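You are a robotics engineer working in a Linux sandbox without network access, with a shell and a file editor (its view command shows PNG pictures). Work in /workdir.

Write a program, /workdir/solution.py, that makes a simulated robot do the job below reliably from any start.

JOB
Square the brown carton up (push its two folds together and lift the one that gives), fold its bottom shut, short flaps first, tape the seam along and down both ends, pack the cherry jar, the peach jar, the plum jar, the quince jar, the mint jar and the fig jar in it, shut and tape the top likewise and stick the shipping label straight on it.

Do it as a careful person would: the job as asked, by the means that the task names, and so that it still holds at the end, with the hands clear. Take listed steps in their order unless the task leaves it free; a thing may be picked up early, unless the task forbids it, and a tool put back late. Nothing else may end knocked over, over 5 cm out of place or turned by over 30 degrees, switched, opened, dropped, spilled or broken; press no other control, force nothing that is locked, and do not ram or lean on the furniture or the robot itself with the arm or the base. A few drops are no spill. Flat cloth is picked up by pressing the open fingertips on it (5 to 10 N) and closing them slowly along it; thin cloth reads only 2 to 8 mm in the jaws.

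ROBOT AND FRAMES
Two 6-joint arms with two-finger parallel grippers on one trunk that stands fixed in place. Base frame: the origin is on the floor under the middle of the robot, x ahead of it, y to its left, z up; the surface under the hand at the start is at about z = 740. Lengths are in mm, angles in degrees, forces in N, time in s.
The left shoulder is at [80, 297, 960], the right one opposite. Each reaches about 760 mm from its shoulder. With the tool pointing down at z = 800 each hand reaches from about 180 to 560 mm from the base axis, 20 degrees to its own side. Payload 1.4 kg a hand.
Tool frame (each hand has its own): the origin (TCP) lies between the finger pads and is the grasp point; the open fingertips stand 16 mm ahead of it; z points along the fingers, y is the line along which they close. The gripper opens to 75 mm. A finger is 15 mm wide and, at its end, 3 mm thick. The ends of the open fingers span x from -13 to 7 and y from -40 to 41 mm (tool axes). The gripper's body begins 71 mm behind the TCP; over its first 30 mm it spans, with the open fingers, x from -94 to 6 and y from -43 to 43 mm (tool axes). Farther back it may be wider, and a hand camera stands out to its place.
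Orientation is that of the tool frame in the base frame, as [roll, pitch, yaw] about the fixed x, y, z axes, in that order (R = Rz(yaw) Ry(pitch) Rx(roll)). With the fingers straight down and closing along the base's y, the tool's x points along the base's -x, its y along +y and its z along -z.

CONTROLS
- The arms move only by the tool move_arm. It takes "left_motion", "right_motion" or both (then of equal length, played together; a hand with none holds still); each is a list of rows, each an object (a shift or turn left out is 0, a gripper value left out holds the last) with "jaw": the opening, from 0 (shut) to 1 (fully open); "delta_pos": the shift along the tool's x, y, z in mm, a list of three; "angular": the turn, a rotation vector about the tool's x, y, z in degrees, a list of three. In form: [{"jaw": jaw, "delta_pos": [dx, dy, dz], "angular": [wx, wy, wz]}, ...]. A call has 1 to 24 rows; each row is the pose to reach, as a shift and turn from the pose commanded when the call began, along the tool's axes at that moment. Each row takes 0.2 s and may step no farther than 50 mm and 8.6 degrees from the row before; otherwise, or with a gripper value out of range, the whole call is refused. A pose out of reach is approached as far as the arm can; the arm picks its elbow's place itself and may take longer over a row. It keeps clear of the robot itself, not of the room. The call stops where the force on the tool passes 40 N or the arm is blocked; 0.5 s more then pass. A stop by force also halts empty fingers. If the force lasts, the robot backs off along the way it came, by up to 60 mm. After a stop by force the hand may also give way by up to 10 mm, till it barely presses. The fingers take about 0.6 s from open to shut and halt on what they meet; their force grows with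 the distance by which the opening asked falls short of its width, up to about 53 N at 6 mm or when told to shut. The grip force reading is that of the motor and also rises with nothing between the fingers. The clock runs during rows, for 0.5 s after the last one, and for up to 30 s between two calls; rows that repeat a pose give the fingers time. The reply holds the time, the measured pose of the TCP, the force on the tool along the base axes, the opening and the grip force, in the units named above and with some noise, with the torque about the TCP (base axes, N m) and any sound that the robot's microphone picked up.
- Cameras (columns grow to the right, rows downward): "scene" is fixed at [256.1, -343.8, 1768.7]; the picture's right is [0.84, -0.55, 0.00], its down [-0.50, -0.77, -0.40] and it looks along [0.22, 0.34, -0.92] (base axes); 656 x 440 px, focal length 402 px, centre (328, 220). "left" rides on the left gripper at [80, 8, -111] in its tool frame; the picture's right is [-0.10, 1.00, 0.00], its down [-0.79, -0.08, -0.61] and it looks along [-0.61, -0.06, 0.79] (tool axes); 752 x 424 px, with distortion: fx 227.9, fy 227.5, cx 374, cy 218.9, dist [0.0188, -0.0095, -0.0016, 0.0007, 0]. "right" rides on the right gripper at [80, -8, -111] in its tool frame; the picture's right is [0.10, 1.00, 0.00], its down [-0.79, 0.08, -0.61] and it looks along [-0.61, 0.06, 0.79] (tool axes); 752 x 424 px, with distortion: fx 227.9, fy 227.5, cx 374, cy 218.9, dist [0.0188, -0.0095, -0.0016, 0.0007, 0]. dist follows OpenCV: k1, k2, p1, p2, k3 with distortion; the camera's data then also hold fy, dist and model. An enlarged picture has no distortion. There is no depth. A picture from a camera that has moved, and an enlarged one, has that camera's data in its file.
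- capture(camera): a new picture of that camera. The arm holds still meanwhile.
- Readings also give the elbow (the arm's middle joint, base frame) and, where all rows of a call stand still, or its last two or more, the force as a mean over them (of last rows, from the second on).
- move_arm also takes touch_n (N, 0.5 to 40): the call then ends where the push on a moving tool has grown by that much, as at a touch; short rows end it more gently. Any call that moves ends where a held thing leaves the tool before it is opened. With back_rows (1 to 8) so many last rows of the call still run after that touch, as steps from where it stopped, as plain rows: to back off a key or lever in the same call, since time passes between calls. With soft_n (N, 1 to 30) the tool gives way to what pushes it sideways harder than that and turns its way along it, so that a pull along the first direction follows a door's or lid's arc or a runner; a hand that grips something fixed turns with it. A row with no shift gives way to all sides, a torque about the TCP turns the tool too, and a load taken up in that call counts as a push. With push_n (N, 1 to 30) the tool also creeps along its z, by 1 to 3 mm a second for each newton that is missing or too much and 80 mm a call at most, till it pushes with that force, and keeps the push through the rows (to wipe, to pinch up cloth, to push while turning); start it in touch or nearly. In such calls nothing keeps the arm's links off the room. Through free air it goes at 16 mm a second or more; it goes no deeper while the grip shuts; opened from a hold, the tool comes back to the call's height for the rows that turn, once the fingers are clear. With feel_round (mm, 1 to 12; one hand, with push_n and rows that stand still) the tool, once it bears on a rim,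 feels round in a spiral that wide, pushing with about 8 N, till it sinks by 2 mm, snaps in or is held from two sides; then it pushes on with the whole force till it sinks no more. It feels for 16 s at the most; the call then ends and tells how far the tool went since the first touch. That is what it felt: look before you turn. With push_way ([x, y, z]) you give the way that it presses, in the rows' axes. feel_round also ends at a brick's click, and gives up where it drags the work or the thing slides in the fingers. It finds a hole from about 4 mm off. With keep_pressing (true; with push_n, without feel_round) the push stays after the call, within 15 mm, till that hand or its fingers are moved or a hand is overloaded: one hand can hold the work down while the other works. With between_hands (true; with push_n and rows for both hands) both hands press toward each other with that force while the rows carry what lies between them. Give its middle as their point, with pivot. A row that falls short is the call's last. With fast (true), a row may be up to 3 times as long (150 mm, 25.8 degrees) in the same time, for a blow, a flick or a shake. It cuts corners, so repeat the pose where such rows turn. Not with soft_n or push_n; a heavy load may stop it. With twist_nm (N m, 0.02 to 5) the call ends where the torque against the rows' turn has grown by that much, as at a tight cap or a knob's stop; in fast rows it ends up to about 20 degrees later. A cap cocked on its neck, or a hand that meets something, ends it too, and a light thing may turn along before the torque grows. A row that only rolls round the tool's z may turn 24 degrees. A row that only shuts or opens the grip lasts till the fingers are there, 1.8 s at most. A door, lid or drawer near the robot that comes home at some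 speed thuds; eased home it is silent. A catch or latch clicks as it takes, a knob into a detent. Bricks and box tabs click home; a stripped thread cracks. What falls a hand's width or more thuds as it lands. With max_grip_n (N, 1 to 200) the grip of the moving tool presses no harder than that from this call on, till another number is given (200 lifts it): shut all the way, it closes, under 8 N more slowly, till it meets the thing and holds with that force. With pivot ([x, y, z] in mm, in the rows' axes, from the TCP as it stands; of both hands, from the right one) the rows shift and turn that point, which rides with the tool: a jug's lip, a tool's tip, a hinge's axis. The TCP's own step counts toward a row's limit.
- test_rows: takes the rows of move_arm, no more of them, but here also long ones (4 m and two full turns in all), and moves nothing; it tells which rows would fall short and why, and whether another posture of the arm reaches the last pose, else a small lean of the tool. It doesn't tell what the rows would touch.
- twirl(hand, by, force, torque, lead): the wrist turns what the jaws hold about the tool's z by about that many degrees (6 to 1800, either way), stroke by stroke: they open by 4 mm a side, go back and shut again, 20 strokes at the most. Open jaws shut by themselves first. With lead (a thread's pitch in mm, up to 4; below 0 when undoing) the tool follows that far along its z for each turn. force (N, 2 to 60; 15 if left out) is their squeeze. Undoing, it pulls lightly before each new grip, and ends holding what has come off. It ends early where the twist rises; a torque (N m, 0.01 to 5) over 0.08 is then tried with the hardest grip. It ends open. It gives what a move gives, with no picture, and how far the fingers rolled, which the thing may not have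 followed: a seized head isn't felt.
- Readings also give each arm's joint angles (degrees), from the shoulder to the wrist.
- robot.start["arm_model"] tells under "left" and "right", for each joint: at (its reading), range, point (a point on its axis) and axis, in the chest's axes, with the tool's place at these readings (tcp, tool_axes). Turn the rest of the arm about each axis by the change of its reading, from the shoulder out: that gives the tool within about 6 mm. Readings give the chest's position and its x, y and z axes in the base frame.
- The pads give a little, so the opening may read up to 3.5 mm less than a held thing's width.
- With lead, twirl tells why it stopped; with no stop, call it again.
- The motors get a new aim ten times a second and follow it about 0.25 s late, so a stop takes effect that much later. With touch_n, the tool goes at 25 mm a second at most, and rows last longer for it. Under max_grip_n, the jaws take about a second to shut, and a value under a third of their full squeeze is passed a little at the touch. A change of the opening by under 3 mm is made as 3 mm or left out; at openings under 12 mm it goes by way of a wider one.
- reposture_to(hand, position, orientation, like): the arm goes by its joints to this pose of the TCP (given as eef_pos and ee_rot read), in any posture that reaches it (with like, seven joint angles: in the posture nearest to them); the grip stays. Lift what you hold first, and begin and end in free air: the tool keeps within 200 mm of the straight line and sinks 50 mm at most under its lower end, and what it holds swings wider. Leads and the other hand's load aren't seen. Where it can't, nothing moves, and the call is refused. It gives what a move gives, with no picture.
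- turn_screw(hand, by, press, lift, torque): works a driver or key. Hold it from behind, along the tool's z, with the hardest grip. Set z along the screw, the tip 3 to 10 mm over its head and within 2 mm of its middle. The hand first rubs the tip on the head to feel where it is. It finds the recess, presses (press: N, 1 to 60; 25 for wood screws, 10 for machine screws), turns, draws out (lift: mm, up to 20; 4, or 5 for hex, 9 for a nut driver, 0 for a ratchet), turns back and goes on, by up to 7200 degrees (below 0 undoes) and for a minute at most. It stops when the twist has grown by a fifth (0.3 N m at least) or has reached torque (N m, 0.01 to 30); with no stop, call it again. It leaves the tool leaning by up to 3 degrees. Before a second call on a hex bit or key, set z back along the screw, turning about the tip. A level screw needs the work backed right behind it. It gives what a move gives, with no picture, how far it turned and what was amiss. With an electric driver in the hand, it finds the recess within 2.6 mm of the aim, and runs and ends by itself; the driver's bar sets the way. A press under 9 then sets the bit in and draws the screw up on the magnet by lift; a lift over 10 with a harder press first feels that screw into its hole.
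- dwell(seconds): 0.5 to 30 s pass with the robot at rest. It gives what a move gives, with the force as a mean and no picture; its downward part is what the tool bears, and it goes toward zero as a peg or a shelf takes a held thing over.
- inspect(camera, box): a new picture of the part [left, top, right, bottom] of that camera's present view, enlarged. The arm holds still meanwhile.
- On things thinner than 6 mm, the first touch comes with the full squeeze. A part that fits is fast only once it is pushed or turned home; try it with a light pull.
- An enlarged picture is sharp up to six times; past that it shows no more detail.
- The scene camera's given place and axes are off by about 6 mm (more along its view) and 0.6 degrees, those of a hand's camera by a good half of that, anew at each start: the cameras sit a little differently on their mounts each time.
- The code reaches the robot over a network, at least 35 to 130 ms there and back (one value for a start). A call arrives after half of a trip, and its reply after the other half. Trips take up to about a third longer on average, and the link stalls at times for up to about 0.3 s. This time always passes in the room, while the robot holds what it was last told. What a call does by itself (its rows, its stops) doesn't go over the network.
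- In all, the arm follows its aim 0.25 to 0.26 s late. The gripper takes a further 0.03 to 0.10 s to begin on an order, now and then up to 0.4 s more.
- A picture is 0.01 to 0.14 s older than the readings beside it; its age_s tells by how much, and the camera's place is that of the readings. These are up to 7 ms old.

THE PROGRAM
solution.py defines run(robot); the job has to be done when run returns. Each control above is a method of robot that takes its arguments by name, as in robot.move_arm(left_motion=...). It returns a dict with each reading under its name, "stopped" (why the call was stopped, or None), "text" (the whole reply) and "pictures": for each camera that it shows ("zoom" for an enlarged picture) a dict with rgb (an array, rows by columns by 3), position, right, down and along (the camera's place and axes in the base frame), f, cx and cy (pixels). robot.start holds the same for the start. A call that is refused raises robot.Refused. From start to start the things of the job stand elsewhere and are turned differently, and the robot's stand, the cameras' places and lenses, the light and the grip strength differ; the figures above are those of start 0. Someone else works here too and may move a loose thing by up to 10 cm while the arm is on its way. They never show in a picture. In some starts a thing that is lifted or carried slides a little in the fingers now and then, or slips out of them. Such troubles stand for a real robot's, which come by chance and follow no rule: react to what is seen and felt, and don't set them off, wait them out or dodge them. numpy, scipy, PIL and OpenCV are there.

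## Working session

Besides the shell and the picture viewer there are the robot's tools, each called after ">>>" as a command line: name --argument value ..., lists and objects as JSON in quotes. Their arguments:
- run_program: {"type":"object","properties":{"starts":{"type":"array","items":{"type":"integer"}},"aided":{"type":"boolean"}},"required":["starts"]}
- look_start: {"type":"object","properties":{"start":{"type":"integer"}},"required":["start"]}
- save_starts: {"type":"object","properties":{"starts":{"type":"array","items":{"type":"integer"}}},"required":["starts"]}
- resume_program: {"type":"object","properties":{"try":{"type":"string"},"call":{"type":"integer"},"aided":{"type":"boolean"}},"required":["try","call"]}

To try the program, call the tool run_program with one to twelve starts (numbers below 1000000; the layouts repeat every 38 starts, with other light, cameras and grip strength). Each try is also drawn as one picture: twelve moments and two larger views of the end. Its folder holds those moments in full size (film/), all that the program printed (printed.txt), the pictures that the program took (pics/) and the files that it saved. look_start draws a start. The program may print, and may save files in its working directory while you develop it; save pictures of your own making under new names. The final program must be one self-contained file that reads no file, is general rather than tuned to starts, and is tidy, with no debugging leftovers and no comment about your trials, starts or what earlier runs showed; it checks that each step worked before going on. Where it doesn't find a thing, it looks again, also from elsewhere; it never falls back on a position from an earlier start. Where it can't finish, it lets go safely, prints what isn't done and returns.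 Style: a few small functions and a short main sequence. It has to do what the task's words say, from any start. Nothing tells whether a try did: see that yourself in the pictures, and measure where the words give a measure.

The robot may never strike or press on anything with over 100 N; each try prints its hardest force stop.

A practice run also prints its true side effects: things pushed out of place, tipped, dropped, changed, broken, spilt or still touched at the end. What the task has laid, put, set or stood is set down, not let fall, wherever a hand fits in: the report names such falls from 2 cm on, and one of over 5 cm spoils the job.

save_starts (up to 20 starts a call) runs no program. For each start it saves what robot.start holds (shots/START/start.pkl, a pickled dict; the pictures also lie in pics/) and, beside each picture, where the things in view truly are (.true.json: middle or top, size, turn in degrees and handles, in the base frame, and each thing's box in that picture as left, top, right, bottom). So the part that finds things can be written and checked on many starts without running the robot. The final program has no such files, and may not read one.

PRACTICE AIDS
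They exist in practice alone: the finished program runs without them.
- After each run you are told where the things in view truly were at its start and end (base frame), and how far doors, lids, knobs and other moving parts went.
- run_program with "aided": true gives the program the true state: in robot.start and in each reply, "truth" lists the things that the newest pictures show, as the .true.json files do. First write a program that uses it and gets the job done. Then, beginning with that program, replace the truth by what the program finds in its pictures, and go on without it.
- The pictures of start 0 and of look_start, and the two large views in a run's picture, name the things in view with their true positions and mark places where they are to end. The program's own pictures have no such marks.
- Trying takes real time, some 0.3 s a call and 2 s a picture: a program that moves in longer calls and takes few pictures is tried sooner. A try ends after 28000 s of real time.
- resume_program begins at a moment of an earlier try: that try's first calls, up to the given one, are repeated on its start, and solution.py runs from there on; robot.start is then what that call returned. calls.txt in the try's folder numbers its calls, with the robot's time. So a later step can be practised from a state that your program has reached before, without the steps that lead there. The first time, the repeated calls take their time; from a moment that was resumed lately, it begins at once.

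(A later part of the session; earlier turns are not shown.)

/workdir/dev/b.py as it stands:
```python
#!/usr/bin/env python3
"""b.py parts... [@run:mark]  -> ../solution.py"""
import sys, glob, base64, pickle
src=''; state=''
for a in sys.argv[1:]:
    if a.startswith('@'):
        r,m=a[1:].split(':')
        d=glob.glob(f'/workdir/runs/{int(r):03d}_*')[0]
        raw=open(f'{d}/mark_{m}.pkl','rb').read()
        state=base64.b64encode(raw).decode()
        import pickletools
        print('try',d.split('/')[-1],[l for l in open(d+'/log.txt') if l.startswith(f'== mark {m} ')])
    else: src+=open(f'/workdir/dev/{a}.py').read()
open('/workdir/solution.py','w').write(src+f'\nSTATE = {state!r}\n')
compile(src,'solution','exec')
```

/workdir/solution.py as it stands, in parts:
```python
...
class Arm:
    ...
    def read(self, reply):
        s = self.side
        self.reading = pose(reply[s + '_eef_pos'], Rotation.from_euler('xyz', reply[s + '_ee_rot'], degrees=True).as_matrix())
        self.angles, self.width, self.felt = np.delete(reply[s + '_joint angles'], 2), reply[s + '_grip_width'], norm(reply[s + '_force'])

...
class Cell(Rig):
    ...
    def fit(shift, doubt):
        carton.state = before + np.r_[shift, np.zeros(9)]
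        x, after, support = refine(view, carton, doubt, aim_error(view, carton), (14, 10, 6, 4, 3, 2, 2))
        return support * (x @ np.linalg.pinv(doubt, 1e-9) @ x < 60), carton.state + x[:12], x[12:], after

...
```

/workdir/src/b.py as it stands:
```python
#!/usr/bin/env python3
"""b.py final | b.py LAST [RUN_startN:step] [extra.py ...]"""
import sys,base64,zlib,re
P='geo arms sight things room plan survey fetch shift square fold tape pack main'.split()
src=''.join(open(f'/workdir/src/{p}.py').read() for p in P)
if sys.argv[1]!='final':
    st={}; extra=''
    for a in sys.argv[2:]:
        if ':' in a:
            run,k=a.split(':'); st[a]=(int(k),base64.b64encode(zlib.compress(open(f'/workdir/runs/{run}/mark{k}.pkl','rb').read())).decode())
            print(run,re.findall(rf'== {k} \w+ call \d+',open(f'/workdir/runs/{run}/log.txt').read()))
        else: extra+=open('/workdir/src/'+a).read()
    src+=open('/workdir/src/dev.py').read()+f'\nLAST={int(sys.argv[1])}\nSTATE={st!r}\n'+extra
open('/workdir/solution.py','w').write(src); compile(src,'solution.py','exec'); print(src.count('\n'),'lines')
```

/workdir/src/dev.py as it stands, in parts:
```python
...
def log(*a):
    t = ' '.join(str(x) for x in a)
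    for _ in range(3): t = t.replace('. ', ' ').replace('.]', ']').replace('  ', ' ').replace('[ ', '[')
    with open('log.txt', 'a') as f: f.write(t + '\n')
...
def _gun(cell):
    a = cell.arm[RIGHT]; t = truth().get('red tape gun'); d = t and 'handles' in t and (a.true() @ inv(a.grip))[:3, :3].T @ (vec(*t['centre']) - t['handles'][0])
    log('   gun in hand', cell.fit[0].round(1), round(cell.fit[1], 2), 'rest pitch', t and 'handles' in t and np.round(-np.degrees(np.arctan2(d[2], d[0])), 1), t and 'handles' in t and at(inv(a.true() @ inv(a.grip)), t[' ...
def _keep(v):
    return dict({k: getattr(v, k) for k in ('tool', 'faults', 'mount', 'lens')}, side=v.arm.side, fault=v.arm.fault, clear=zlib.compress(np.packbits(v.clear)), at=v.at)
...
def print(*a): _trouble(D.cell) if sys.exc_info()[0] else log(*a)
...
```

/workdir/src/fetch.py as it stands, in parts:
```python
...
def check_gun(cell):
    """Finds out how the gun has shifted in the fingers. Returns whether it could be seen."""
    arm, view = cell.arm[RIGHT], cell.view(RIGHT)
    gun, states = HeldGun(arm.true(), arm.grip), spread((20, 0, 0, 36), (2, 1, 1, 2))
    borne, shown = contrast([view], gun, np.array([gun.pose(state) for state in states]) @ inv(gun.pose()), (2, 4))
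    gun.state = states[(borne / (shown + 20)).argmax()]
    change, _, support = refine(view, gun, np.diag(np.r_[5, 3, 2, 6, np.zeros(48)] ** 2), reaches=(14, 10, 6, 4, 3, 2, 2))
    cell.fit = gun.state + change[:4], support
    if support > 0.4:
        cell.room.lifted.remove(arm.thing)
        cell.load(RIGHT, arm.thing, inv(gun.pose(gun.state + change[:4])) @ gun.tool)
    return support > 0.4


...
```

```bash
cd /workdir/src; ./e <<'E'
sub('fetch.py','''    cell.fit = gun.state + change[:4], support
''','')
sub('dev.py','''    log('   gun in hand', cell.fit[0].round(1), round(cell.fit[1], 2), 'rest pitch',''','''    log('   gun in hand', D.fit[0].round(1), round(D.fit[1], 2), 'rest pitch',''')
sub('dev.py','''def _keep(v):''','''_refine = refine
def refine(view, thing, *a, **k):
    r = _refine(view, thing, *a, **k)
    if isinstance(thing, HeldGun): D.fit = thing.state + r[0][:4], r[2]
    return r
def _keep(v):''')
E
./b.py final; cd ..; python3 -m pyflakes solution.py 2>&1 | head; python3 - <<'E'
import ast,re
s=open('/workdir/solution.py').read(); t=ast.parse(s)
names=[n.name for n in ast.walk(t) if isinstance(n,(ast.FunctionDef,ast.ClassDef))]+[x.id for n in t.body if isinstance(n,ast.Assign) for tg in n.targets for x in ast.walk(tg) if isinstance(x,ast.Name)]
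print([n for n in set(names) if len(re.findall(r'\b'+n+r'\b',s))<2])
print(max(map(len,s.split('\n'))), sum(len(l)>160 for l in s.split('\n')), len(s), s.count('\n\n\n\n'))
for f in ast.walk(t):
    if isinstance(f,ast.FunctionDef):
        used={x.id for x in ast.walk(f) if isinstance(x,ast.Name) and isinstance(x.ctx,ast.Load)}
        un=[a.arg for a in f.args.args if a.arg not in used and a.arg!='self']+[x.id for x in ast.walk(f) if isinstance(x,ast.Name) and isinstance(x.ctx,ast.Store) and x.id not in used and x.id!='_']
        if un: print(f.name,un)
E
cd src; (OMP_NUM_THREADS=1 OPENBLAS_NUM_THREADS=1 timeout 400 python3 dry.py 1 13 2>&1 | tail -3)
```

```text
2185 lines
python3.13: No module named pyflakes
['run']
166 4 105103 0
 13 130s 3d17 4c20 5c9 7h18 7h9 7h14 8c18 9c13 10c7 | 
```

>>> run_program --starts '[51,52,53,54,55,56,57,58,59,60]'

```text
start 51: the program ran to its end; ended at 1563 s after 755 calls; force stops 0; side effects: none; picture: runs/119_start51/film.png
truly, at the start (base frame, mm): brown carton middle [469.0, 20.0, 742.0], turned -77.0 degrees; cherry jar middle [583.0, 237.0, 770.0], turned -92.0 degrees; brown carton inside top [431.0, 11.0, 818.0], turned -77.0 degrees; peach jar middle [681.0, 202.0, 770.0], turned 148.0 degrees; plum jar middle [411.0, 323.0, 770.0], turned 33.0 degrees; quince jar middle [386.0, 237.0, 770.0], turned 140.0 degrees; mint jar middle [497.0, 245.0, 770.0], turned -94.0 degrees; fig jar middle [403.0, 411.0, 770.0], turned -107.0 degrees; shipping label middle [608.0, -487.0, 815.0], turned -53.0 degrees; brown carton front bottom flap middle [388.0, 2.0, 742.0], turned to 0.0 degrees (shut 90.0, open 0.0); brown carton left bottom flap middle [384.0, 37.0, 748.0], turned to 0.0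 degrees (shut 90.0, open 0.0); brown carton back bottom flap middle [420.0, -145.0, 751.0], turned to 0.0 degrees (shut 90.0, open 0.0); brown carton left wall middle [462.0, 54.0, 748.0], turned to 2.0 degrees (shut 90.0, open 0.0); brown carton back wall middle [502.0, -126.0, 751.0], turned to 178.0 degrees (shut 90.0, open 0.0); brown carton left top flap middle [540.0, 72.0, 748.0], turned to 0.0 degrees (shut 90.0, open 0.0); brown carton front top flap middle [551.0, 38.0, 742.0], turned to 0.0 degrees (shut 90.0, open 0.0)
truly, at the end (base frame, mm): brown carton middle [532.0, 49.0, 787.0], turned -38.0 degrees; shipping label middle [454.0, -37.0, 835.0], turned 53.0 degrees; brown carton back top flap middle [466.0, -45.0, 833.0], turned to 90.1 degrees (shut 90.0, open 0.0); brown carton left top flap middle [430.0, 34.0, 829.0], turned to 89.9 degrees (shut 90.0, open 0.0); brown carton back wall middle [442.0, -76.0, 787.0], turned to 92.6 degrees (shut 90.0, open 0.0); brown carton left wall middle [399.0, 56.0, 787.0], turned to 87.4 degrees (shut 90.0, open 0.0); brown carton right top flap middle [544.0, -60.0, 829.0], turned to 89.9 degrees (shut 90.0, open 0.0); brown carton front top flap middle [508.0, 19.0, 833.0], turned to 90.2 degrees (shut 90.0, open 0.0); red tape gun middle [517.0, -310.0, 769.0], turned 0.0 degrees; brown carton right wall middle [575.0, -82.0, 787.0], turned to 87.4 degrees (shut 90.0, open 0.0)
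truly, parts that move: brown carton front bottom flap turns from 90 (shut) to 0 (open) degrees: 0 at the start, -0.1 to 90.3 on the way, 90 at the end; brown carton left bottom flap turns from 90 (shut) to 0 (open) degrees: 0 at the start, 0 to 149.2 on the way, 89.7 at the end; brown carton back bottom flap turns from 90 (shut) to 0 (open) degrees: 0 at the start, -38.9 to 90.4 on the way, 90 at the end; brown carton left wall turns from 90 (shut) to 0 (open) degrees: 2 at the start, 2 to 135 on the way, 87.4 at the end; brown carton back wall turns from 90 (shut) to 0 (open) degrees: 178 at the start, 45 to 178 on the way, 92.6 at the end; brown carton left top flap turns from 90 (shut) to 0 (open) degrees: 0 at the start, -0.6 to 105.8 on the way, 89.9 at the end; brown carton front top flap turns from 90 (shut) to 0 (open) degrees: 0 at the start, -1 to 90.3 on the way, 90.2 at the end; brown carton right bottom flap turns from 90 (shut) to 0 (open) degrees: -0 at the start, -0.1 to 145.2 on the way, 89.7 at the end
tape_seam: stopped in row 4 (right hand): the held thing left the tool; the commanded pose is now the measured one
tape_seam: stopped in row 4 (right hand): the held thing left the tool; the commanded pose is now the measured one

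start 52: the program ran to its end; ended at 1529 s after 726 calls; force stops 0; side effects: none; picture: runs/119_start52/film.png
truly, at the start (base frame, mm): brown carton middle [332.0, 53.0, 742.0], turned -79.0 degrees; cherry jar middle [409.0, 270.0, 770.0], turned 40.0 degrees; brown carton inside top [293.0, 46.0, 818.0], turned -79.0 degrees; peach jar middle [606.0, 425.0, 770.0], turned -115.0 degrees; plum jar middle [633.0, -5.0, 770.0], turned 128.0 degrees; quince jar middle [518.0, 222.0, 770.0], turned -172.0 degrees; mint jar middle [617.0, 77.0, 770.0], turned 6.0 degrees; fig jar middle [440.0, 419.0, 770.0], turned -155.0 degrees; shipping label middle [544.0, -447.0, 815.0], turned -103.0 degrees; red tape gun middle [484.0, -282.0, 769.0], turned 9.0 degrees; label feeder middle [570.0, -453.0, 777.0], turned -103.0 degrees; brown carton right bottom flap middle [288.0, -144.0, 744.0], turned to -0.0 degrees (shut 90.0, open 0.0); brown carton right wall middle [366.0, -129.0, 744.0], turned to 2.0 degrees (shut 90.0, open 0.0); brown carton back bottom flap middle [277.0, -110.0, 751.0], turned to 0.0 degrees (shut 90.0, open 0.0); brown carton back wall middle [360.0, -94.0, 751.0], turned to 178.0 degrees (shut 90.0, open 0.0); brown carton right top flap middle [445.0, -114.0, 744.0], turned to -0.0 degrees (shut 90.0, open 0.0)
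truly, at the end (base frame, mm): brown carton middle [515.0, 48.0, 787.0], turned -39.0 degrees; shipping label middle [448.0, -41.0, 835.0], turned -130.0 degrees; brown carton left top flap middle [412.0, 34.0, 829.0], turned to 89.9 degrees (shut 90.0, open 0.0); brown carton left wall middle [381.0, 57.0, 787.0], turned to 87.9 degrees (shut 90.0, open 0.0); brown carton back top flap middle [446.0, -45.0, 833.0], turned to 90.1 degrees (shut 90.0, open 0.0); brown carton back wall middle [422.0, -75.0, 787.0], turned to 92.1 degrees (shut 90.0, open 0.0); brown carton front top flap middle [491.0, 19.0, 833.0], turned to 90.2 degrees (shut 90.0, open 0.0); red tape gun middle [487.0, -282.0, 769.0], turned 9.0 degrees; brown carton right top flap middle [525.0, -60.0, 829.0], turned to 89.9 degrees (shut 90.0, open 0.0); brown carton right wall middle [556.0, -83.0, 787.0], turned to 87.9 degrees (shut 90.0, open 0.0)
truly, parts that move: brown carton right bottom flap turns from 90 (shut) to 0 (open) degrees: -0 at the start, -0 to 149.7 on the way, 89.7 at the end; brown carton right wall turns from 90 (shut) to 0 (open) degrees: 2 at the start, 2 to 90.3 on the way, 87.9 at the end; brown carton back bottom flap turns from 90 (shut) to 0 (open) degrees: 0 at the start, -43.4 to 90.4 on the way, 90 at the end; brown carton back wall turns from 90 (shut) to 0 (open) degrees: 178 at the start, 45 to 178 on the way, 92.1 at the end; brown carton right top flap turns from 90 (shut) to 0 (open) degrees: -0 at the start, -0 to 107.4 on the way, 89.9 at the end; brown carton left wall turns from 90 (shut) to 0 (open) degrees: 2 at the start, 2 to 135 on the way, 87.9 at the end; brown carton left bottom flap turns from 90 (shut) to 0 (open) degrees: 0 at the start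, 0 to 150.5 on the way, 89.7 at the end; brown carton left top flap turns from 90 (shut) to 0 (open) degrees: 0 at the start, -0.5 to 105 on the way, 89.9 at the end

start 53: the program ran to its end; ended at 1522 s after 738 calls; force stops 0; side effects: none; picture: runs/119_start53/film.png
truly, at the start (base frame, mm): brown carton middle [404.0, 42.0, 742.0], turned -84.0 degrees; cherry jar middle [593.0, 381.0, 770.0], turned 110.0 degrees; brown carton inside top [365.0, 38.0, 818.0], turned -84.0 degrees; peach jar middle [570.0, 285.0, 770.0], turned -22.0 degrees; plum jar middle [393.0, 305.0, 770.0], turned -81.0 degrees; quince jar middle [348.0, 219.0, 770.0], turned 65.0 degrees; mint jar middle [695.0, 333.0, 770.0], turned 49.0 degrees; fig jar middle [499.0, 450.0, 770.0], turned 166.0 degrees; shipping label middle [567.0, -471.0, 815.0], turned -93.0 degrees; brown carton back bottom flap middle [336.0, -115.0, 751.0], turned to 0.0 degrees (shut 90.0, open 0.0); brown carton front bottom flap middle [321.0, 34.0, 742.0], turned to 0.0 degrees (shut 90.0, open 0.0); brown carton left bottom flap middle [321.0, 69.0, 748.0], turned to 0.0 degrees (shut 90.0, open 0.0); brown carton back wall middle [419.0, -107.0, 751.0], turned to 178.0 degrees (shut 90.0, open 0.0); brown carton left wall middle [400.0, 77.0, 748.0], turned to 2.0 degrees (shut 90.0, open 0.0); brown carton back top flap middle [502.0, -98.0, 751.0], turned to 0.0 degrees (shut 90.0, open 0.0); brown carton front top flap middle [487.0, 51.0, 742.0], turned to 0.0 degrees (shut 90.0, open 0.0)
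truly, at the end (base frame, mm): brown carton middle [518.0, 57.0, 787.0], turned -37.0 degrees; shipping label middle [447.0, -31.0, 835.0], turned 53.0 degrees; brown carton left top flap middle [416.0, 40.0, 829.0], turned to 89.9 degrees (shut 90.0, open 0.0); brown carton back top flap middle [453.0, -38.0, 833.0], turned to 90.1 degrees (shut 90.0, open 0.0); brown carton left wall middle [384.0, 61.0, 787.0], turned to 87.7 degrees (shut 90.0, open 0.0); brown carton back wall middle [430.0, -69.0, 787.0], turned to 92.3 degrees (shut 90.0, open 0.0); brown carton front top flap middle [495.0, 27.0, 833.0], turned to 90.2 degrees (shut 90.0, open 0.0); brown carton right top flap middle [532.0, -51.0, 829.0], turned to 89.9 degrees (shut 90.0, open 0.0); red tape gun middle [527.0, -323.0, 769.0], turned -3.0 degrees; brown carton right wall middle [563.0, -73.0, 787.0], turned to 87.7 degrees (shut 90.0, open 0.0)
truly, parts that move: brown carton back bottom flap turns from 90 (shut) to 0 (open) degrees: 0 at the start, -42.7 to 90.3 on the way, 90 at the end; brown carton front bottom flap turns from 90 (shut) to 0 (open) degrees: 0 at the start, 0 to 90.4 on the way, 90 at the end; brown carton left bottom flap turns from 90 (shut) to 0 (open) degrees: 0 at the start, 0 to 149 on the way, 89.7 at the end; brown carton back wall turns from 90 (shut) to 0 (open) degrees: 178 at the start, 45 to 178 on the way, 92.3 at the end; brown carton left wall turns from 90 (shut) to 0 (open) degrees: 2 at the start, 2 to 135 on the way, 87.7 at the end; brown carton back top flap turns from 90 (shut) to 0 (open) degrees: 0 at the start, -3.2 to 90.3 on the way, 90.1 at the end; brown carton front top flap turns from 90 (shut) to 0 (open) degrees: 0 at the start, -1.2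 to 90.3 on the way, 90.2 at the end; brown carton left top flap turns from 90 (shut) to 0 (open) degrees: 0 at the start, -0.6 to 105.1 on the way, 89.9 at the end

start 54: the program ran to its end; ended at 1593 s after 768 calls; force stops 0; side effects: none; picture: runs/119_start54/film.png
truly, at the start (base frame, mm): brown carton middle [460.0, 21.0, 742.0], turned -96.0 degrees; cherry jar middle [511.0, 303.0, 770.0], turned -140.0 degrees; brown carton inside top [421.0, 25.0, 818.0], turned -96.0 degrees; peach jar middle [561.0, 182.0, 770.0], turned 13.0 degrees; plum jar middle [716.0, 39.0, 770.0], turned 118.0 degrees; quince jar middle [619.0, 299.0, 770.0], turned -37.0 degrees; mint jar middle [698.0, 206.0, 770.0], turned 126.0 degrees; fig jar middle [468.0, 186.0, 770.0], turned 0.0 degrees; shipping label middle [751.0, -509.0, 815.0], turned -107.0 degrees; brown carton back bottom flap middle [362.0, -120.0, 751.0], turned to 0.0 degrees (shut 90.0, open 0.0); brown carton front bottom flap middle [377.0, 29.0, 742.0], turned to 0.0 degrees (shut 90.0, open 0.0); brown carton left bottom flap middle [384.0, 64.0, 748.0], turned to 0.0 degrees (shut 90.0, open 0.0); brown carton back wall middle [446.0, -128.0, 751.0], turned to 178.0 degrees (shut 90.0, open 0.0); brown carton left wall middle [464.0, 56.0, 748.0], turned to 2.0 degrees (shut 90.0, open 0.0); brown carton back top flap middle [529.0, -136.0, 751.0], turned to 0.0 degrees (shut 90.0, open 0.0); brown carton front top flap middle [544.0, 13.0, 742.0], turned to 0.0 degrees (shut 90.0, open 0.0)
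truly, at the end (base frame, mm): brown carton middle [529.0, 41.0, 787.0], turned -37.0 degrees; shipping label middle [463.0, -45.0, 835.0], turned 51.0 degrees; brown carton back top flap middle [465.0, -55.0, 833.0], turned to 90.1 degrees (shut 90.0, open 0.0); brown carton left top flap middle [428.0, 24.0, 829.0], turned to 89.9 degrees (shut 90.0, open 0.0); brown carton back wall middle [442.0, -85.0, 787.0], turned to 92.6 degrees (shut 90.0, open 0.0); brown carton left wall middle [396.0, 46.0, 787.0], turned to 87.4 degrees (shut 90.0, open 0.0); brown carton right top flap middle [543.0, -68.0, 829.0], turned to 89.9 degrees (shut 90.0, open 0.0); brown carton front top flap middle [506.0, 11.0, 833.0], turned to 90.2 degrees (shut 90.0, open 0.0); brown carton right wall middle [574.0, -90.0, 787.0], turned to 87.4 degrees (shut 90.0, open 0.0)
truly, parts that move: brown carton back bottom flap turns from 90 (shut) to 0 (open) degrees: 0 at the start, -42.3 to 90.4 on the way, 90 at the end; brown carton front bottom flap turns from 90 (shut) to 0 (open) degrees: 0 at the start, 0 to 90.3 on the way, 90 at the end; brown carton left bottom flap turns from 90 (shut) to 0 (open) degrees: 0 at the start, 0 to 148 on the way, 89.7 at the end; brown carton back wall turns from 90 (shut) to 0 (open) degrees: 178 at the start, 45 to 178 on the way, 92.6 at the end; brown carton left wall turns from 90 (shut) to 0 (open) degrees: 2 at the start, 2 to 135 on the way, 87.4 at the end; brown carton back top flap turns from 90 (shut) to 0 (open) degrees: 0 at the start, -4.7 to 90.3 on the way, 90.1 at the end; brown carton front top flap turns from 90 (shut) to 0 (open) degrees: 0 at the start, -1.2 to 90.3 on the way, 90.2 at the end; brown carton right bottom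 flap turns from 90 (shut) to 0 (open) degrees: -0 at the start, -0 to 150.4 on the way, 89.8 at the end

start 55: the program ran to its end; ended at 1522 s after 721 calls; force stops 0; side effects: none; picture: runs/119_start55/film.png
truly, at the start (base frame, mm): brown carton middle [450.0, 203.0, 742.0], turned -80.0 degrees; cherry jar middle [450.0, 400.0, 770.0], turned 5.0 degrees; brown carton inside top [411.0, 195.0, 818.0], turned -80.0 degrees; peach jar middle [308.0, 313.0, 770.0], turned -139.0 degrees; plum jar middle [654.0, 239.0, 770.0], turned 11.0 degrees; quince jar middle [539.0, 386.0, 770.0], turned -17.0 degrees; mint jar middle [343.0, 495.0, 770.0], turned -5.0 degrees; fig jar middle [538.0, 469.0, 770.0], turned -82.0 degrees; shipping label middle [501.0, -387.0, 815.0], turned -56.0 degrees; brown carton back bottom flap middle [395.0, 40.0, 751.0], turned to 0.0 degrees (shut 90.0, open 0.0); brown carton front bottom flap middle [368.0, 187.0, 742.0], turned to 0.0 degrees (shut 90.0, open 0.0); brown carton back wall middle [477.0, 55.0, 751.0], turned to 178.0 degrees (shut 90.0, open 0.0); brown carton left bottom flap middle [365.0, 223.0, 748.0], turned to 0.0 degrees (shut 90.0, open 0.0); brown carton left wall middle [444.0, 237.0, 748.0], turned to 2.0 degrees (shut 90.0, open 0.0); brown carton back top flap middle [560.0, 70.0, 751.0], turned to 0.0 degrees (shut 90.0, open 0.0); red tape gun middle [487.0, -193.0, 769.0], turned 3.0 degrees
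truly, at the end (base frame, mm): brown carton middle [498.0, 131.0, 787.0], turned -29.0 degrees; shipping label middle [441.0, 25.0, 835.0], turned 61.0 degrees; brown carton left top flap middle [400.0, 99.0, 829.0], turned to 89.9 degrees (shut 90.0, open 0.0); brown carton left wall middle [366.0, 116.0, 787.0], turned to 87.4 degrees (shut 90.0, open 0.0); brown carton front top flap middle [480.0, 97.0, 833.0], turned to 90.2 degrees (shut 90.0, open 0.0); brown carton back top flap middle [448.0, 27.0, 833.0], turned to 90.1 degrees (shut 90.0, open 0.0); red tape gun middle [482.0, -193.0, 769.0], turned 0.0 degrees; brown carton back wall middle [429.0, -7.0, 787.0], turned to 92.6 degrees (shut 90.0, open 0.0); label feeder middle [523.0, -373.0, 777.0], turned -56.0 degrees; brown carton right top flap middle [528.0, 25.0, 829.0], turned to 89.9 degrees (shut 90.0, open 0.0)
truly, parts that move: brown carton back bottom flap turns from 90 (shut) to 0 (open) degrees: 0 at the start, -40.5 to 90.4 on the way, 90 at the end; brown carton front bottom flap turns from 90 (shut) to 0 (open) degrees: 0 at the start, 0 to 90.4 on the way, 90 at the end; brown carton back wall turns from 90 (shut) to 0 (open) degrees: 178 at the start, 45 to 178 on the way, 92.6 at the end; brown carton left bottom flap turns from 90 (shut) to 0 (open) degrees: 0 at the start, 0 to 151.5 on the way, 89.7 at the end; brown carton left wall turns from 90 (shut) to 0 (open) degrees: 2 at the start, 2 to 135 on the way, 87.4 at the end; brown carton back top flap turns from 90 (shut) to 0 (open) degrees: 0 at the start, -6.1 to 90.3 on the way, 90.1 at the end; brown carton left top flap turns from 90 (shut) to 0 (open) degrees: 0 at the start, -1.2 to 106.2 on the way, 89.9 at the end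; brown carton right bottom flap turns from 90 (shut) to 0 (open) degrees: -0 at the start, -0.1 to 149.8 on the way, 89.7 at the end

start 56: the program ran to its end; ended at 1511 s after 714 calls; force stops 0; side effects: none; picture: runs/119_start56/film.png
truly, at the start (base frame, mm): cherry jar middle [403.0, 326.0, 770.0], turned -178.0 degrees; brown carton inside top [350.0, 160.0, 818.0], turned -90.0 degrees; peach jar middle [448.0, 518.0, 770.0], turned -76.0 degrees; plum jar middle [218.0, 285.0, 770.0], turned 2.0 degrees; quince jar middle [574.0, 468.0, 770.0], turned 13.0 degrees; mint jar middle [346.0, 539.0, 770.0], turned 162.0 degrees; fig jar middle [596.0, 334.0, 770.0], turned -74.0 degrees; shipping label middle [475.0, -340.0, 815.0], turned -90.0 degrees; brown carton back bottom flap middle [306.0, 10.0, 751.0], turned to 0.0 degrees (shut 90.0, open 0.0); brown carton back wall middle [390.0, 10.0, 751.0], turned to 178.0 degrees (shut 90.0, open 0.0); brown carton front bottom flap middle [306.0, 160.0, 742.0], turned to 0.0 degrees (shut 90.0, open 0.0); brown carton left bottom flap middle [310.0, 195.0, 748.0], turned to 0.0 degrees (shut 90.0, open 0.0); brown carton left wall middle [390.0, 195.0, 748.0], turned to 2.0 degrees (shut 90.0, open 0.0); brown carton back top flap middle [474.0, 10.0, 751.0], turned to 0.0 degrees (shut 90.0, open 0.0); brown carton front top flap middle [474.0, 160.0, 742.0], turned to 0.0 degrees (shut 90.0, open 0.0); brown carton left top flap middle [470.0, 195.0, 748.0], turned to 0.0 degrees (shut 90.0, open 0.0)
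truly, at the end (base frame, mm): brown carton middle [514.0, 82.0, 787.0], turned -38.0 degrees; shipping label middle [439.0, -11.0, 835.0], turned 51.0 degrees; brown carton left top flap middle [412.0, 66.0, 829.0], turned to 89.9 degrees (shut 90.0, open 0.0); brown carton left wall middle [381.0, 89.0, 787.0], turned to 87.4 degrees (shut 90.0, open 0.0); red tape gun middle [397.0, -197.0, 769.0], turned 8.0 degrees; brown carton back top flap middle [447.0, -13.0, 833.0], turned to 90.1 degrees (shut 90.0, open 0.0); brown carton front top flap middle [490.0, 52.0, 833.0], turned to 90.2 degrees (shut 90.0, open 0.0); brown carton back wall middle [424.0, -43.0, 787.0], turned to 92.6 degrees (shut 90.0, open 0.0); label feeder middle [501.0, -340.0, 777.0], turned -90.0 degrees; brown carton right top flap middle [526.0, -28.0, 829.0], turned to 89.9 degrees (shut 90.0, open 0.0); brown carton right wall middle [557.0, -50.0, 787.0], turned to 87.4 degrees (shut 90.0, open 0.0)
truly, parts that move: brown carton back bottom flap turns from 90 (shut) to 0 (open) degrees: 0 at the start, -41.8 to 90.4 on the way, 90 at the end; brown carton back wall turns from 90 (shut) to 0 (open) degrees: 178 at the start, 45 to 178 on the way, 92.6 at the end; brown carton front bottom flap turns from 90 (shut) to 0 (open) degrees: 0 at the start, 0 to 90.3 on the way, 90 at the end; brown carton left bottom flap turns from 90 (shut) to 0 (open) degrees: 0 at the start, 0 to 148.5 on the way, 89.7 at the end; brown carton left wall turns from 90 (shut) to 0 (open) degrees: 2 at the start, 2 to 135 on the way, 87.4 at the end; brown carton back top flap turns from 90 (shut) to 0 (open) degrees: 0 at the start, -2.9 to 90.3 on the way, 90.1 at the end; brown carton front top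 flap turns from 90 (shut) to 0 (open) degrees: 0 at the start, -2.2 to 90.3 on the way, 90.2 at the end; brown carton left top flap turns from 90 (shut) to 0 (open) degrees: 0 at the start, -1 to 105.8 on the way, 89.9 at the end

start 57: the program ran to its end; ended at 1462 s after 706 calls; force stops 0; side effects: none; picture: runs/119_start57/film.png
truly, at the start (base frame, mm): brown carton middle [326.0, 8.0, 742.0], turned -56.0 degrees; cherry jar middle [320.0, 257.0, 770.0], turned -24.0 degrees; brown carton inside top [294.0, -15.0, 818.0], turned -56.0 degrees; peach jar middle [448.0, 304.0, 770.0], turned 121.0 degrees; plum jar middle [228.0, 360.0, 770.0], turned 112.0 degrees; quince jar middle [373.0, 386.0, 770.0], turned -76.0 degrees; mint jar middle [442.0, 208.0, 770.0], turned -79.0 degrees; fig jar middle [562.0, 304.0, 770.0], turned -13.0 degrees; shipping label middle [357.0, -545.0, 815.0], turned -66.0 degrees; brown carton left bottom flap middle [240.0, -8.0, 748.0], turned to 0.0 degrees (shut 90.0, open 0.0); brown carton front bottom flap middle [257.0, -39.0, 742.0], turned to 0.0 degrees (shut 90.0, open 0.0); brown carton left wall middle [307.0, 37.0, 748.0], turned to 2.0 degrees (shut 90.0, open 0.0); brown carton left top flap middle [373.0, 81.0, 748.0], turned to 0.0 degrees (shut 90.0, open 0.0); brown carton front top flap middle [396.0, 54.0, 742.0], turned to 0.0 degrees (shut 90.0, open 0.0); brown carton back bottom flap middle [340.0, -164.0, 751.0], turned to 0.0 degrees (shut 90.0, open 0.0); brown carton back wall middle [410.0, -117.0, 751.0], turned to 178.0 degrees (shut 90.0, open 0.0)
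truly, at the end (base frame, mm): brown carton middle [521.0, -36.0, 787.0], turned -44.0 degrees; shipping label middle [434.0, -116.0, 835.0], turned 46.0 degrees; brown carton back top flap middle [445.0, -123.0, 833.0], turned to 90.1 degrees (shut 90.0, open 0.0); brown carton back wall middle [418.0, -150.0, 787.0], turned to 92.5 degrees (shut 90.0, open 0.0); brown carton left top flap middle [418.0, -40.0, 829.0], turned to 89.9 degrees (shut 90.0, open 0.0); brown carton right top flap middle [522.0, -145.0, 829.0], turned to 89.9 degrees (shut 90.0, open 0.0); brown carton front top flap middle [494.0, -63.0, 833.0], turned to 90.2 degrees (shut 90.0, open 0.0); brown carton left wall middle [389.0, -15.0, 787.0], turned to 87.5 degrees (shut 90.0, open 0.0); red tape gun middle [456.0, -359.0, 769.0], turned -3.0 degrees; brown carton right wall middle [550.0, -171.0, 787.0], turned to 87.5 degrees (shut 90.0, open 0.0); label feeder middle [381.0, -535.0, 777.0], turned -66.0 degrees
truly, parts that move: brown carton left bottom flap turns from 90 (shut) to 0 (open) degrees: 0 at the start, 0 to 150.2 on the way, 89.7 at the end; brown carton front bottom flap turns from 90 (shut) to 0 (open) degrees: 0 at the start, 0 to 90.4 on the way, 90 at the end; brown carton left wall turns from 90 (shut) to 0 (open) degrees: 2 at the start, 2 to 135 on the way, 87.5 at the end; brown carton left top flap turns from 90 (shut) to 0 (open) degrees: 0 at the start, -0.3 to 105.4 on the way, 89.9 at the end; brown carton front top flap turns from 90 (shut) to 0 (open) degrees: 0 at the start, -3.9 to 90.3 on the way, 90.2 at the end; brown carton back bottom flap turns from 90 (shut) to 0 (open) degrees: 0 at the start, -42.9 to 90.4 on the way, 90 at the end; brown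 carton back wall turns from 90 (shut) to 0 (open) degrees: 178 at the start, 45 to 178 on the way, 92.5 at the end; brown carton back top flap turns from 90 (shut) to 0 (open) degrees: 0 at the start, -6.3 to 90.3 on the way, 90.1 at the end
stick_label: stopped in row 5 (right hand): the held thing left the tool; the commanded pose is now the measured one

start 58: the program ran to its end; ended at 1674 s after 772 calls; force stops 0; side effects: none; picture: runs/119_start58/film.png
truly, at the start (base frame, mm): brown carton middle [332.0, 91.0, 742.0], turned -91.0 degrees; cherry jar middle [275.0, 354.0, 770.0], turned -71.0 degrees; brown carton inside top [292.0, 92.0, 818.0], turned -91.0 degrees; peach jar middle [254.0, 262.0, 770.0], turned 62.0 degrees; plum jar middle [521.0, 45.0, 770.0], turned -31.0 degrees; quince jar middle [483.0, 268.0, 770.0], turned -106.0 degrees; mint jar middle [578.0, 239.0, 770.0], turned -171.0 degrees; fig jar middle [507.0, 446.0, 770.0], turned 176.0 degrees; shipping label middle [386.0, -473.0, 815.0], turned -109.0 degrees; brown carton back bottom flap middle [244.0, -57.0, 751.0], turned to 0.0 degrees (shut 90.0, open 0.0); brown carton back wall middle [328.0, -59.0, 751.0], turned to 178.0 degrees (shut 90.0, open 0.0); brown carton left wall middle [332.0, 126.0, 748.0], turned to 2.0 degrees (shut 90.0, open 0.0); brown carton left bottom flap middle [253.0, 128.0, 748.0], turned to 0.0 degrees (shut 90.0, open 0.0); brown carton back top flap middle [412.0, -61.0, 751.0], turned to 0.0 degrees (shut 90.0, open 0.0); brown carton front bottom flap middle [248.0, 93.0, 742.0], turned to 0.0 degrees (shut 90.0, open 0.0); brown carton left top flap middle [412.0, 124.0, 748.0], turned to 0.0 degrees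 (shut 90.0, open 0.0)
truly, at the end (base frame, mm): brown carton middle [478.0, 20.0, 787.0], turned -56.0 degrees; shipping label middle [389.0, -39.0, 835.0], turned 34.0 degrees; brown carton back top flap middle [385.0, -49.0, 833.0], turned to 90.1 degrees (shut 90.0, open 0.0); red tape gun middle [374.0, -244.0, 769.0], turned 2.0 degrees; brown carton left top flap middle [376.0, 36.0, 829.0], turned to 89.8 degrees (shut 90.0, open 0.0); brown carton right top flap middle [456.0, -87.0, 829.0], turned to 89.8 degrees (shut 90.0, open 0.0); brown carton back wall middle [354.0, -71.0, 787.0], turned to 92.1 degrees (shut 90.0, open 0.0); brown carton left wall middle [353.0, 67.0, 787.0], turned to 87.9 degrees (shut 90.0, open 0.0); brown carton right wall middle [478.0, -118.0, 787.0], turned to 87.9 degrees (shut 90.0, open 0.0); brown carton front top flap middle [446.0, -2.0, 833.0], turned to 90.2 degrees (shut 90.0, open 0.0); label feeder middle [411.0, -482.0, 777.0], turned -109.0 degrees
truly, parts that move: brown carton back bottom flap turns from 90 (shut) to 0 (open) degrees: 0 at the start, -43.5 to 90.4 on the way, 90 at the end; brown carton back wall turns from 90 (shut) to 0 (open) degrees: 178 at the start, 45 to 178 on the way, 92.1 at the end; brown carton left wall turns from 90 (shut) to 0 (open) degrees: 2 at the start, 2 to 135 on the way, 87.9 at the end; brown carton left bottom flap turns from 90 (shut) to 0 (open) degrees: 0 at the start, 0 to 149.7 on the way, 89.7 at the end; brown carton back top flap turns from 90 (shut) to 0 (open) degrees: 0 at the start, -6.5 to 90.3 on the way, 90.1 at the end; brown carton front bottom flap turns from 90 (shut) to 0 (open) degrees: 0 at the start, 0 to 90.4 on the way, 90 at the end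; brown carton left top flap turns from 90 (shut) to 0 (open) degrees: 0 at the start, -0.4 to 105.3 on the way, 89.8 at the end; brown carton right bottom flap turns from 90 (shut) to 0 (open) degrees: -0 at the start, -0.1 to 152.1 on the way, 89.7 at the end

start 59: the program ran to its end; ended at 1576 s after 730 calls; force stops 0; side effects: none; picture: runs/119_start59/film.png
truly, at the start (base frame, mm): cherry jar middle [266.0, 375.0, 770.0], turned 13.0 degrees; brown carton inside top [381.0, 226.0, 818.0], turned -98.0 degrees; peach jar middle [514.0, 511.0, 770.0], turned 166.0 degrees; plum jar middle [301.0, 479.0, 770.0], turned 18.0 degrees; quince jar middle [427.0, 396.0, 770.0], turned 124.0 degrees; mint jar middle [558.0, 352.0, 770.0], turned 136.0 degrees; fig jar middle [626.0, 451.0, 770.0], turned 75.0 degrees; shipping label middle [537.0, -365.0, 815.0], turned -116.0 degrees; brown carton back bottom flap middle [315.0, 84.0, 751.0], turned to 0.0 degrees (shut 90.0, open 0.0); brown carton back wall middle [398.0, 72.0, 751.0], turned to 178.0 degrees (shut 90.0, open 0.0); brown carton back top flap middle [481.0, 60.0, 751.0], turned to 0.0 degrees (shut 90.0, open 0.0); brown carton left bottom flap middle [346.0, 266.0, 748.0], turned to 0.0 degrees (shut 90.0, open 0.0); brown carton front bottom flap middle [337.0, 232.0, 742.0], turned to 0.0 degrees (shut 90.0, open 0.0); brown carton left wall middle [425.0, 255.0, 748.0], turned to 2.0 degrees (shut 90.0, open 0.0); red tape gun middle [386.0, -186.0, 769.0], turned 4.0 degrees; brown carton left top flap middle [504.0, 243.0, 748.0], turned to 0.0 degrees (shut 90.0, open 0.0)
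truly, at the end (base frame, mm): brown carton middle [431.0, 105.0, 787.0], turned 20.0 degrees; shipping label middle [486.0, -5.0, 835.0], turned -71.0 degrees; red tape gun middle [388.0, -184.0, 769.0], turned 5.0 degrees; brown carton front top flap middle [445.0, 69.0, 833.0], turned to 90.2 degrees (shut 90.0, open 0.0); brown carton left top flap middle [392.0, 10.0, 829.0], turned to 89.9 degrees (shut 90.0, open 0.0); brown carton left wall middle [357.0, -5.0, 787.0], turned to 87.4 degrees (shut 90.0, open 0.0); brown carton back top flap middle [478.0, -1.0, 833.0], turned to 90.1 degrees (shut 90.0, open 0.0); brown carton right top flap middle [531.0, 59.0, 829.0], turned to 89.9 degrees (shut 90.0, open 0.0); brown carton back wall middle [491.0, -36.0, 787.0], turned to 92.6 degrees (shut 90.0, open 0.0); label feeder middle [560.0, -376.0, 777.0], turned -116.0 degrees
truly, parts that move: brown carton back bottom flap turns from 90 (shut) to 0 (open) degrees: 0 at the start, -41.7 to 90.4 on the way, 90 at the end; brown carton back wall turns from 90 (shut) to 0 (open) degrees: 178 at the start, 45 to 178 on the way, 92.6 at the end; brown carton back top flap turns from 90 (shut) to 0 (open) degrees: 0 at the start, -3.6 to 90.3 on the way, 90.1 at the end; brown carton left bottom flap turns from 90 (shut) to 0 (open) degrees: 0 at the start, 0 to 149.7 on the way, 89.7 at the end; brown carton front bottom flap turns from 90 (shut) to 0 (open) degrees: 0 at the start, 0 to 90.3 on the way, 90 at the end; brown carton left wall turns from 90 (shut) to 0 (open) degrees: 2 at the start, 2 to 135 on the way, 87.4 at the end; brown carton left top flap turns from 90 (shut) to 0 (open) degrees: 0 at the start, -1.1 to 105.5 on the way, 89.9 at the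 end; brown carton front top flap turns from 90 (shut) to 0 (open) degrees: 0 at the start, -1.6 to 90.3 on the way, 90.2 at the end

start 60: the program ran to its end; ended at 1510 s after 725 calls; force stops 0; side effects: none; picture: runs/119_start60/film.png
truly, at the start (base frame, mm): brown carton middle [340.0, 10.0, 742.0], turned -90.0 degrees; cherry jar middle [418.0, 389.0, 770.0], turned -39.0 degrees; brown carton inside top [300.0, 10.0, 818.0], turned -90.0 degrees; peach jar middle [244.0, 246.0, 770.0], turned -80.0 degrees; plum jar middle [536.0, 202.0, 770.0], turned -174.0 degrees; quince jar middle [280.0, 325.0, 770.0], turned -24.0 degrees; mint jar middle [446.0, 301.0, 770.0], turned 9.0 degrees; fig jar middle [514.0, -36.0, 770.0], turned -65.0 degrees; shipping label middle [425.0, -490.0, 815.0], turned -90.0 degrees; brown carton front bottom flap middle [256.0, 10.0, 742.0], turned to 0.0 degrees (shut 90.0, open 0.0); brown carton left bottom flap middle [260.0, 45.0, 748.0], turned to 0.0 degrees (shut 90.0, open 0.0); brown carton left wall middle [340.0, 45.0, 748.0], turned to 2.0 degrees (shut 90.0, open 0.0); brown carton back bottom flap middle [256.0, -140.0, 751.0], turned to 0.0 degrees (shut 90.0, open 0.0); brown carton back wall middle [340.0, -140.0, 751.0], turned to 178.0 degrees (shut 90.0, open 0.0); brown carton left top flap middle [420.0, 45.0, 748.0], turned to 0.0 degrees (shut 90.0, open 0.0); brown carton front top flap middle [424.0, 10.0, 742.0], turned to 0.0 degrees (shut 90.0, open 0.0)
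truly, at the end (base frame, mm): brown carton middle [499.0, -91.0, 787.0], turned -51.0 degrees; shipping label middle [409.0, -161.0, 835.0], turned 39.0 degrees; brown carton back top flap middle [413.0, -168.0, 833.0], turned to 90.2 degrees (shut 90.0, open 0.0); brown carton back wall middle [384.0, -192.0, 787.0], turned to 92.6 degrees (shut 90.0, open 0.0); brown carton left top flap middle [396.0, -83.0, 829.0], turned to 89.9 degrees (shut 90.0, open 0.0); brown carton right top flap middle [487.0, -200.0, 829.0], turned to 89.9 degrees (shut 90.0, open 0.0); brown carton front top flap middle [469.0, -115.0, 833.0], turned to 90.2 degrees (shut 90.0, open 0.0); red tape gun middle [363.0, -347.0, 769.0], turned 9.0 degrees; brown carton left wall middle [371.0, -55.0, 787.0], turned to 87.4 degrees (shut 90.0, open 0.0); brown carton right wall middle [512.0, -229.0, 787.0], turned to 87.4 degrees (shut 90.0, open 0.0); label feeder middle [451.0, -490.0, 777.0], turned -90.0 degrees
truly, parts that move: brown carton front bottom flap turns from 90 (shut) to 0 (open) degrees: 0 at the start, 0 to 90.4 on the way, 90 at the end; brown carton left bottom flap turns from 90 (shut) to 0 (open) degrees: 0 at the start, 0 to 151.6 on the way, 89.7 at the end; brown carton left wall turns from 90 (shut) to 0 (open) degrees: 2 at the start, 2 to 135 on the way, 87.4 at the end; brown carton back bottom flap turns from 90 (shut) to 0 (open) degrees: 0 at the start, -42.9 to 90.4 on the way, 90 at the end; brown carton back wall turns from 90 (shut) to 0 (open) degrees: 178 at the start, 45 to 178 on the way, 92.6 at the end; brown carton left top flap turns from 90 (shut) to 0 (open) degrees: 0 at the start, -1 to 105.2 on the way, 89.9 at the end; brown carton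 front top flap turns from 90 (shut) to 0 (open) degrees: 0 at the start, -0.7 to 90.3 on the way, 90.2 at the end; brown carton back top flap turns from 90 (shut) to 0 (open) degrees: 0 at the start, -5.5 to 90.3 on the way, 90.2 at the end
```

```bash
cd /workdir; cp solution.py /workdir/src/final_119.txt; cmp solution.py runs/119_start51/solution.py && echo same; for s in 51 52 53 54 55 56 57 58 59 60; do echo "## $s $(wc -l < runs/119_start$s/printed.txt)"; cut -c1-150 runs/119_start$s/printed.txt; done; ls runs/119_start51 runs/119_start51/film; ls runs/119_start51/pics | wc -l; python3 -c "
import cv2; print(cv2.imread('runs/119_start51/film.png').shape)"
```

```text
same
## 51 2
tape_seam: stopped in row 4 (right hand): the held thing left the tool; the commanded pose is now the measured one
tape_seam: stopped in row 4 (right hand): the held thing left the tool; the commanded pose is now the measured one
## 52 0
## 53 0
## 54 0
## 55 0
## 56 0
## 57 1
stick_label: stopped in row 5 (right hand): the held thing left the tool; the commanded pose is now the measured one
## 58 0
## 59 0
## 60 0
runs/119_start51:
calls.txt
film
film.png
pics
printed.txt
solution.py

runs/119_start51/film:
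00_0s.png
01_43s.png
02_90s.png
03_193s.png
04_272s.png
05_377s.png
06_519s.png
07_719s.png
08_935s.png
09_1150s.png
10_1371s.png
11_1563s.png
304
(1000, 1280, 3)
```

View /workdir/runs/119_start51/film.png

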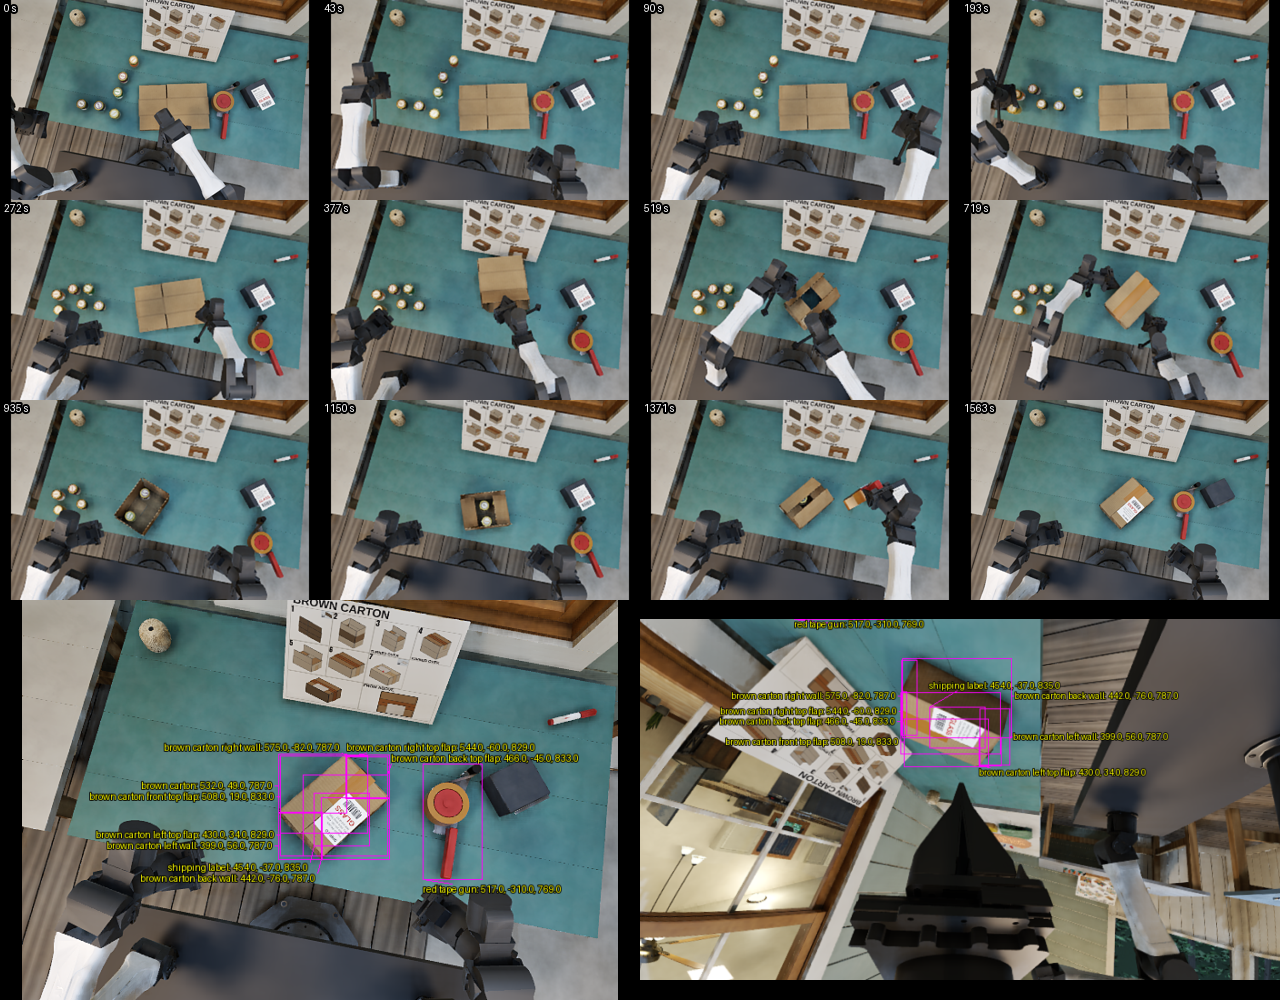

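```bash
cd /workdir; head -5 runs/119_start51/calls.txt; ls runs/119_start51/pics | grep png | tr '\n' ' ' | sed 's/\.png//g; s/_left/L/g; s/_right/R/g'; echo; cat runs/119_start51/pics/$(ls runs/119_start51/pics | grep json | tail -1); grep -c . runs/119_start51/calls.txt; grep -n "dwell\|reposture" runs/119_start51/calls.txt | tr '\n' ';'
```

```text
1 4.4 s move_arm
2 4.5 s capture
3 4.6 s capture
4 9.5 s move_arm
5 9.5 s capture
000L 000R 000_scene 002L 003R 006L 009L 011L 014L 016L 019L 021L 024L 026L 029L 031L 036R 039R 041R 044R 046R 049R 051R 054R 056R 059R 061R 067L 083L 099L 114L 128R 144L 145R 155L 156R 159L 160R 236L 237R 239L 240R 252L 253R 256L 257R 281L 282R 284L 285R 297L 298R 301L 302R 322L 323R 326R 340R 343L 344R 347R 356L 357R 362R 393R 400L 401R 404L 405R 414L 415R 418L 419R 430L 431R 434L 435R 444L 445R 448L 449R 460L 461R 463L 464R 475L 476R 478L 484L 485R 492L 493R 495L 500L 501R 509L 510R 512L 517L 518R 525L 526R 528L 533L 534R 543L 544R 546L 551L 552R 560L 561R 563L 569L 570R 578L 579R 582L 583R 594L 595R 598L 599R 618L 619R 625L 626R 644L 645R 648L 649R 660L 661R 665L 666R 688L 689R 692R 705R 708L 709R 712R 721L 722R 727R 757R 764L 765R 768R 800L 801R 803R 
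{"position": [198.0, -673.4, 894.7], "right": [-0.5444, 0.8248, -0.1526], "down": [0.2307, 0.322, 0.9182], "along": [0.8065, 0.4647, -0.3655], "f": 227.9, "cx": 374.0, "cy": 218.9, "fy": 227.5, "dist": [0.0188, -0.0095, -0.0016, 0.0007, 0], "model": "radial", "age_s": 0.126}755
191:191 374.2 s dwell;240:240 461.0 s dwell;278:278 535.3 s dwell;292:292 568.0 s reposture_to;293:293 568.8 s reposture_to;560:560 1141.8 s dwell;587:587 1198.1 s dwell;628:628 1290.1 s dwell;642:642 1322.9 s reposture_to;643:643 1323.6 s reposture_to;
```

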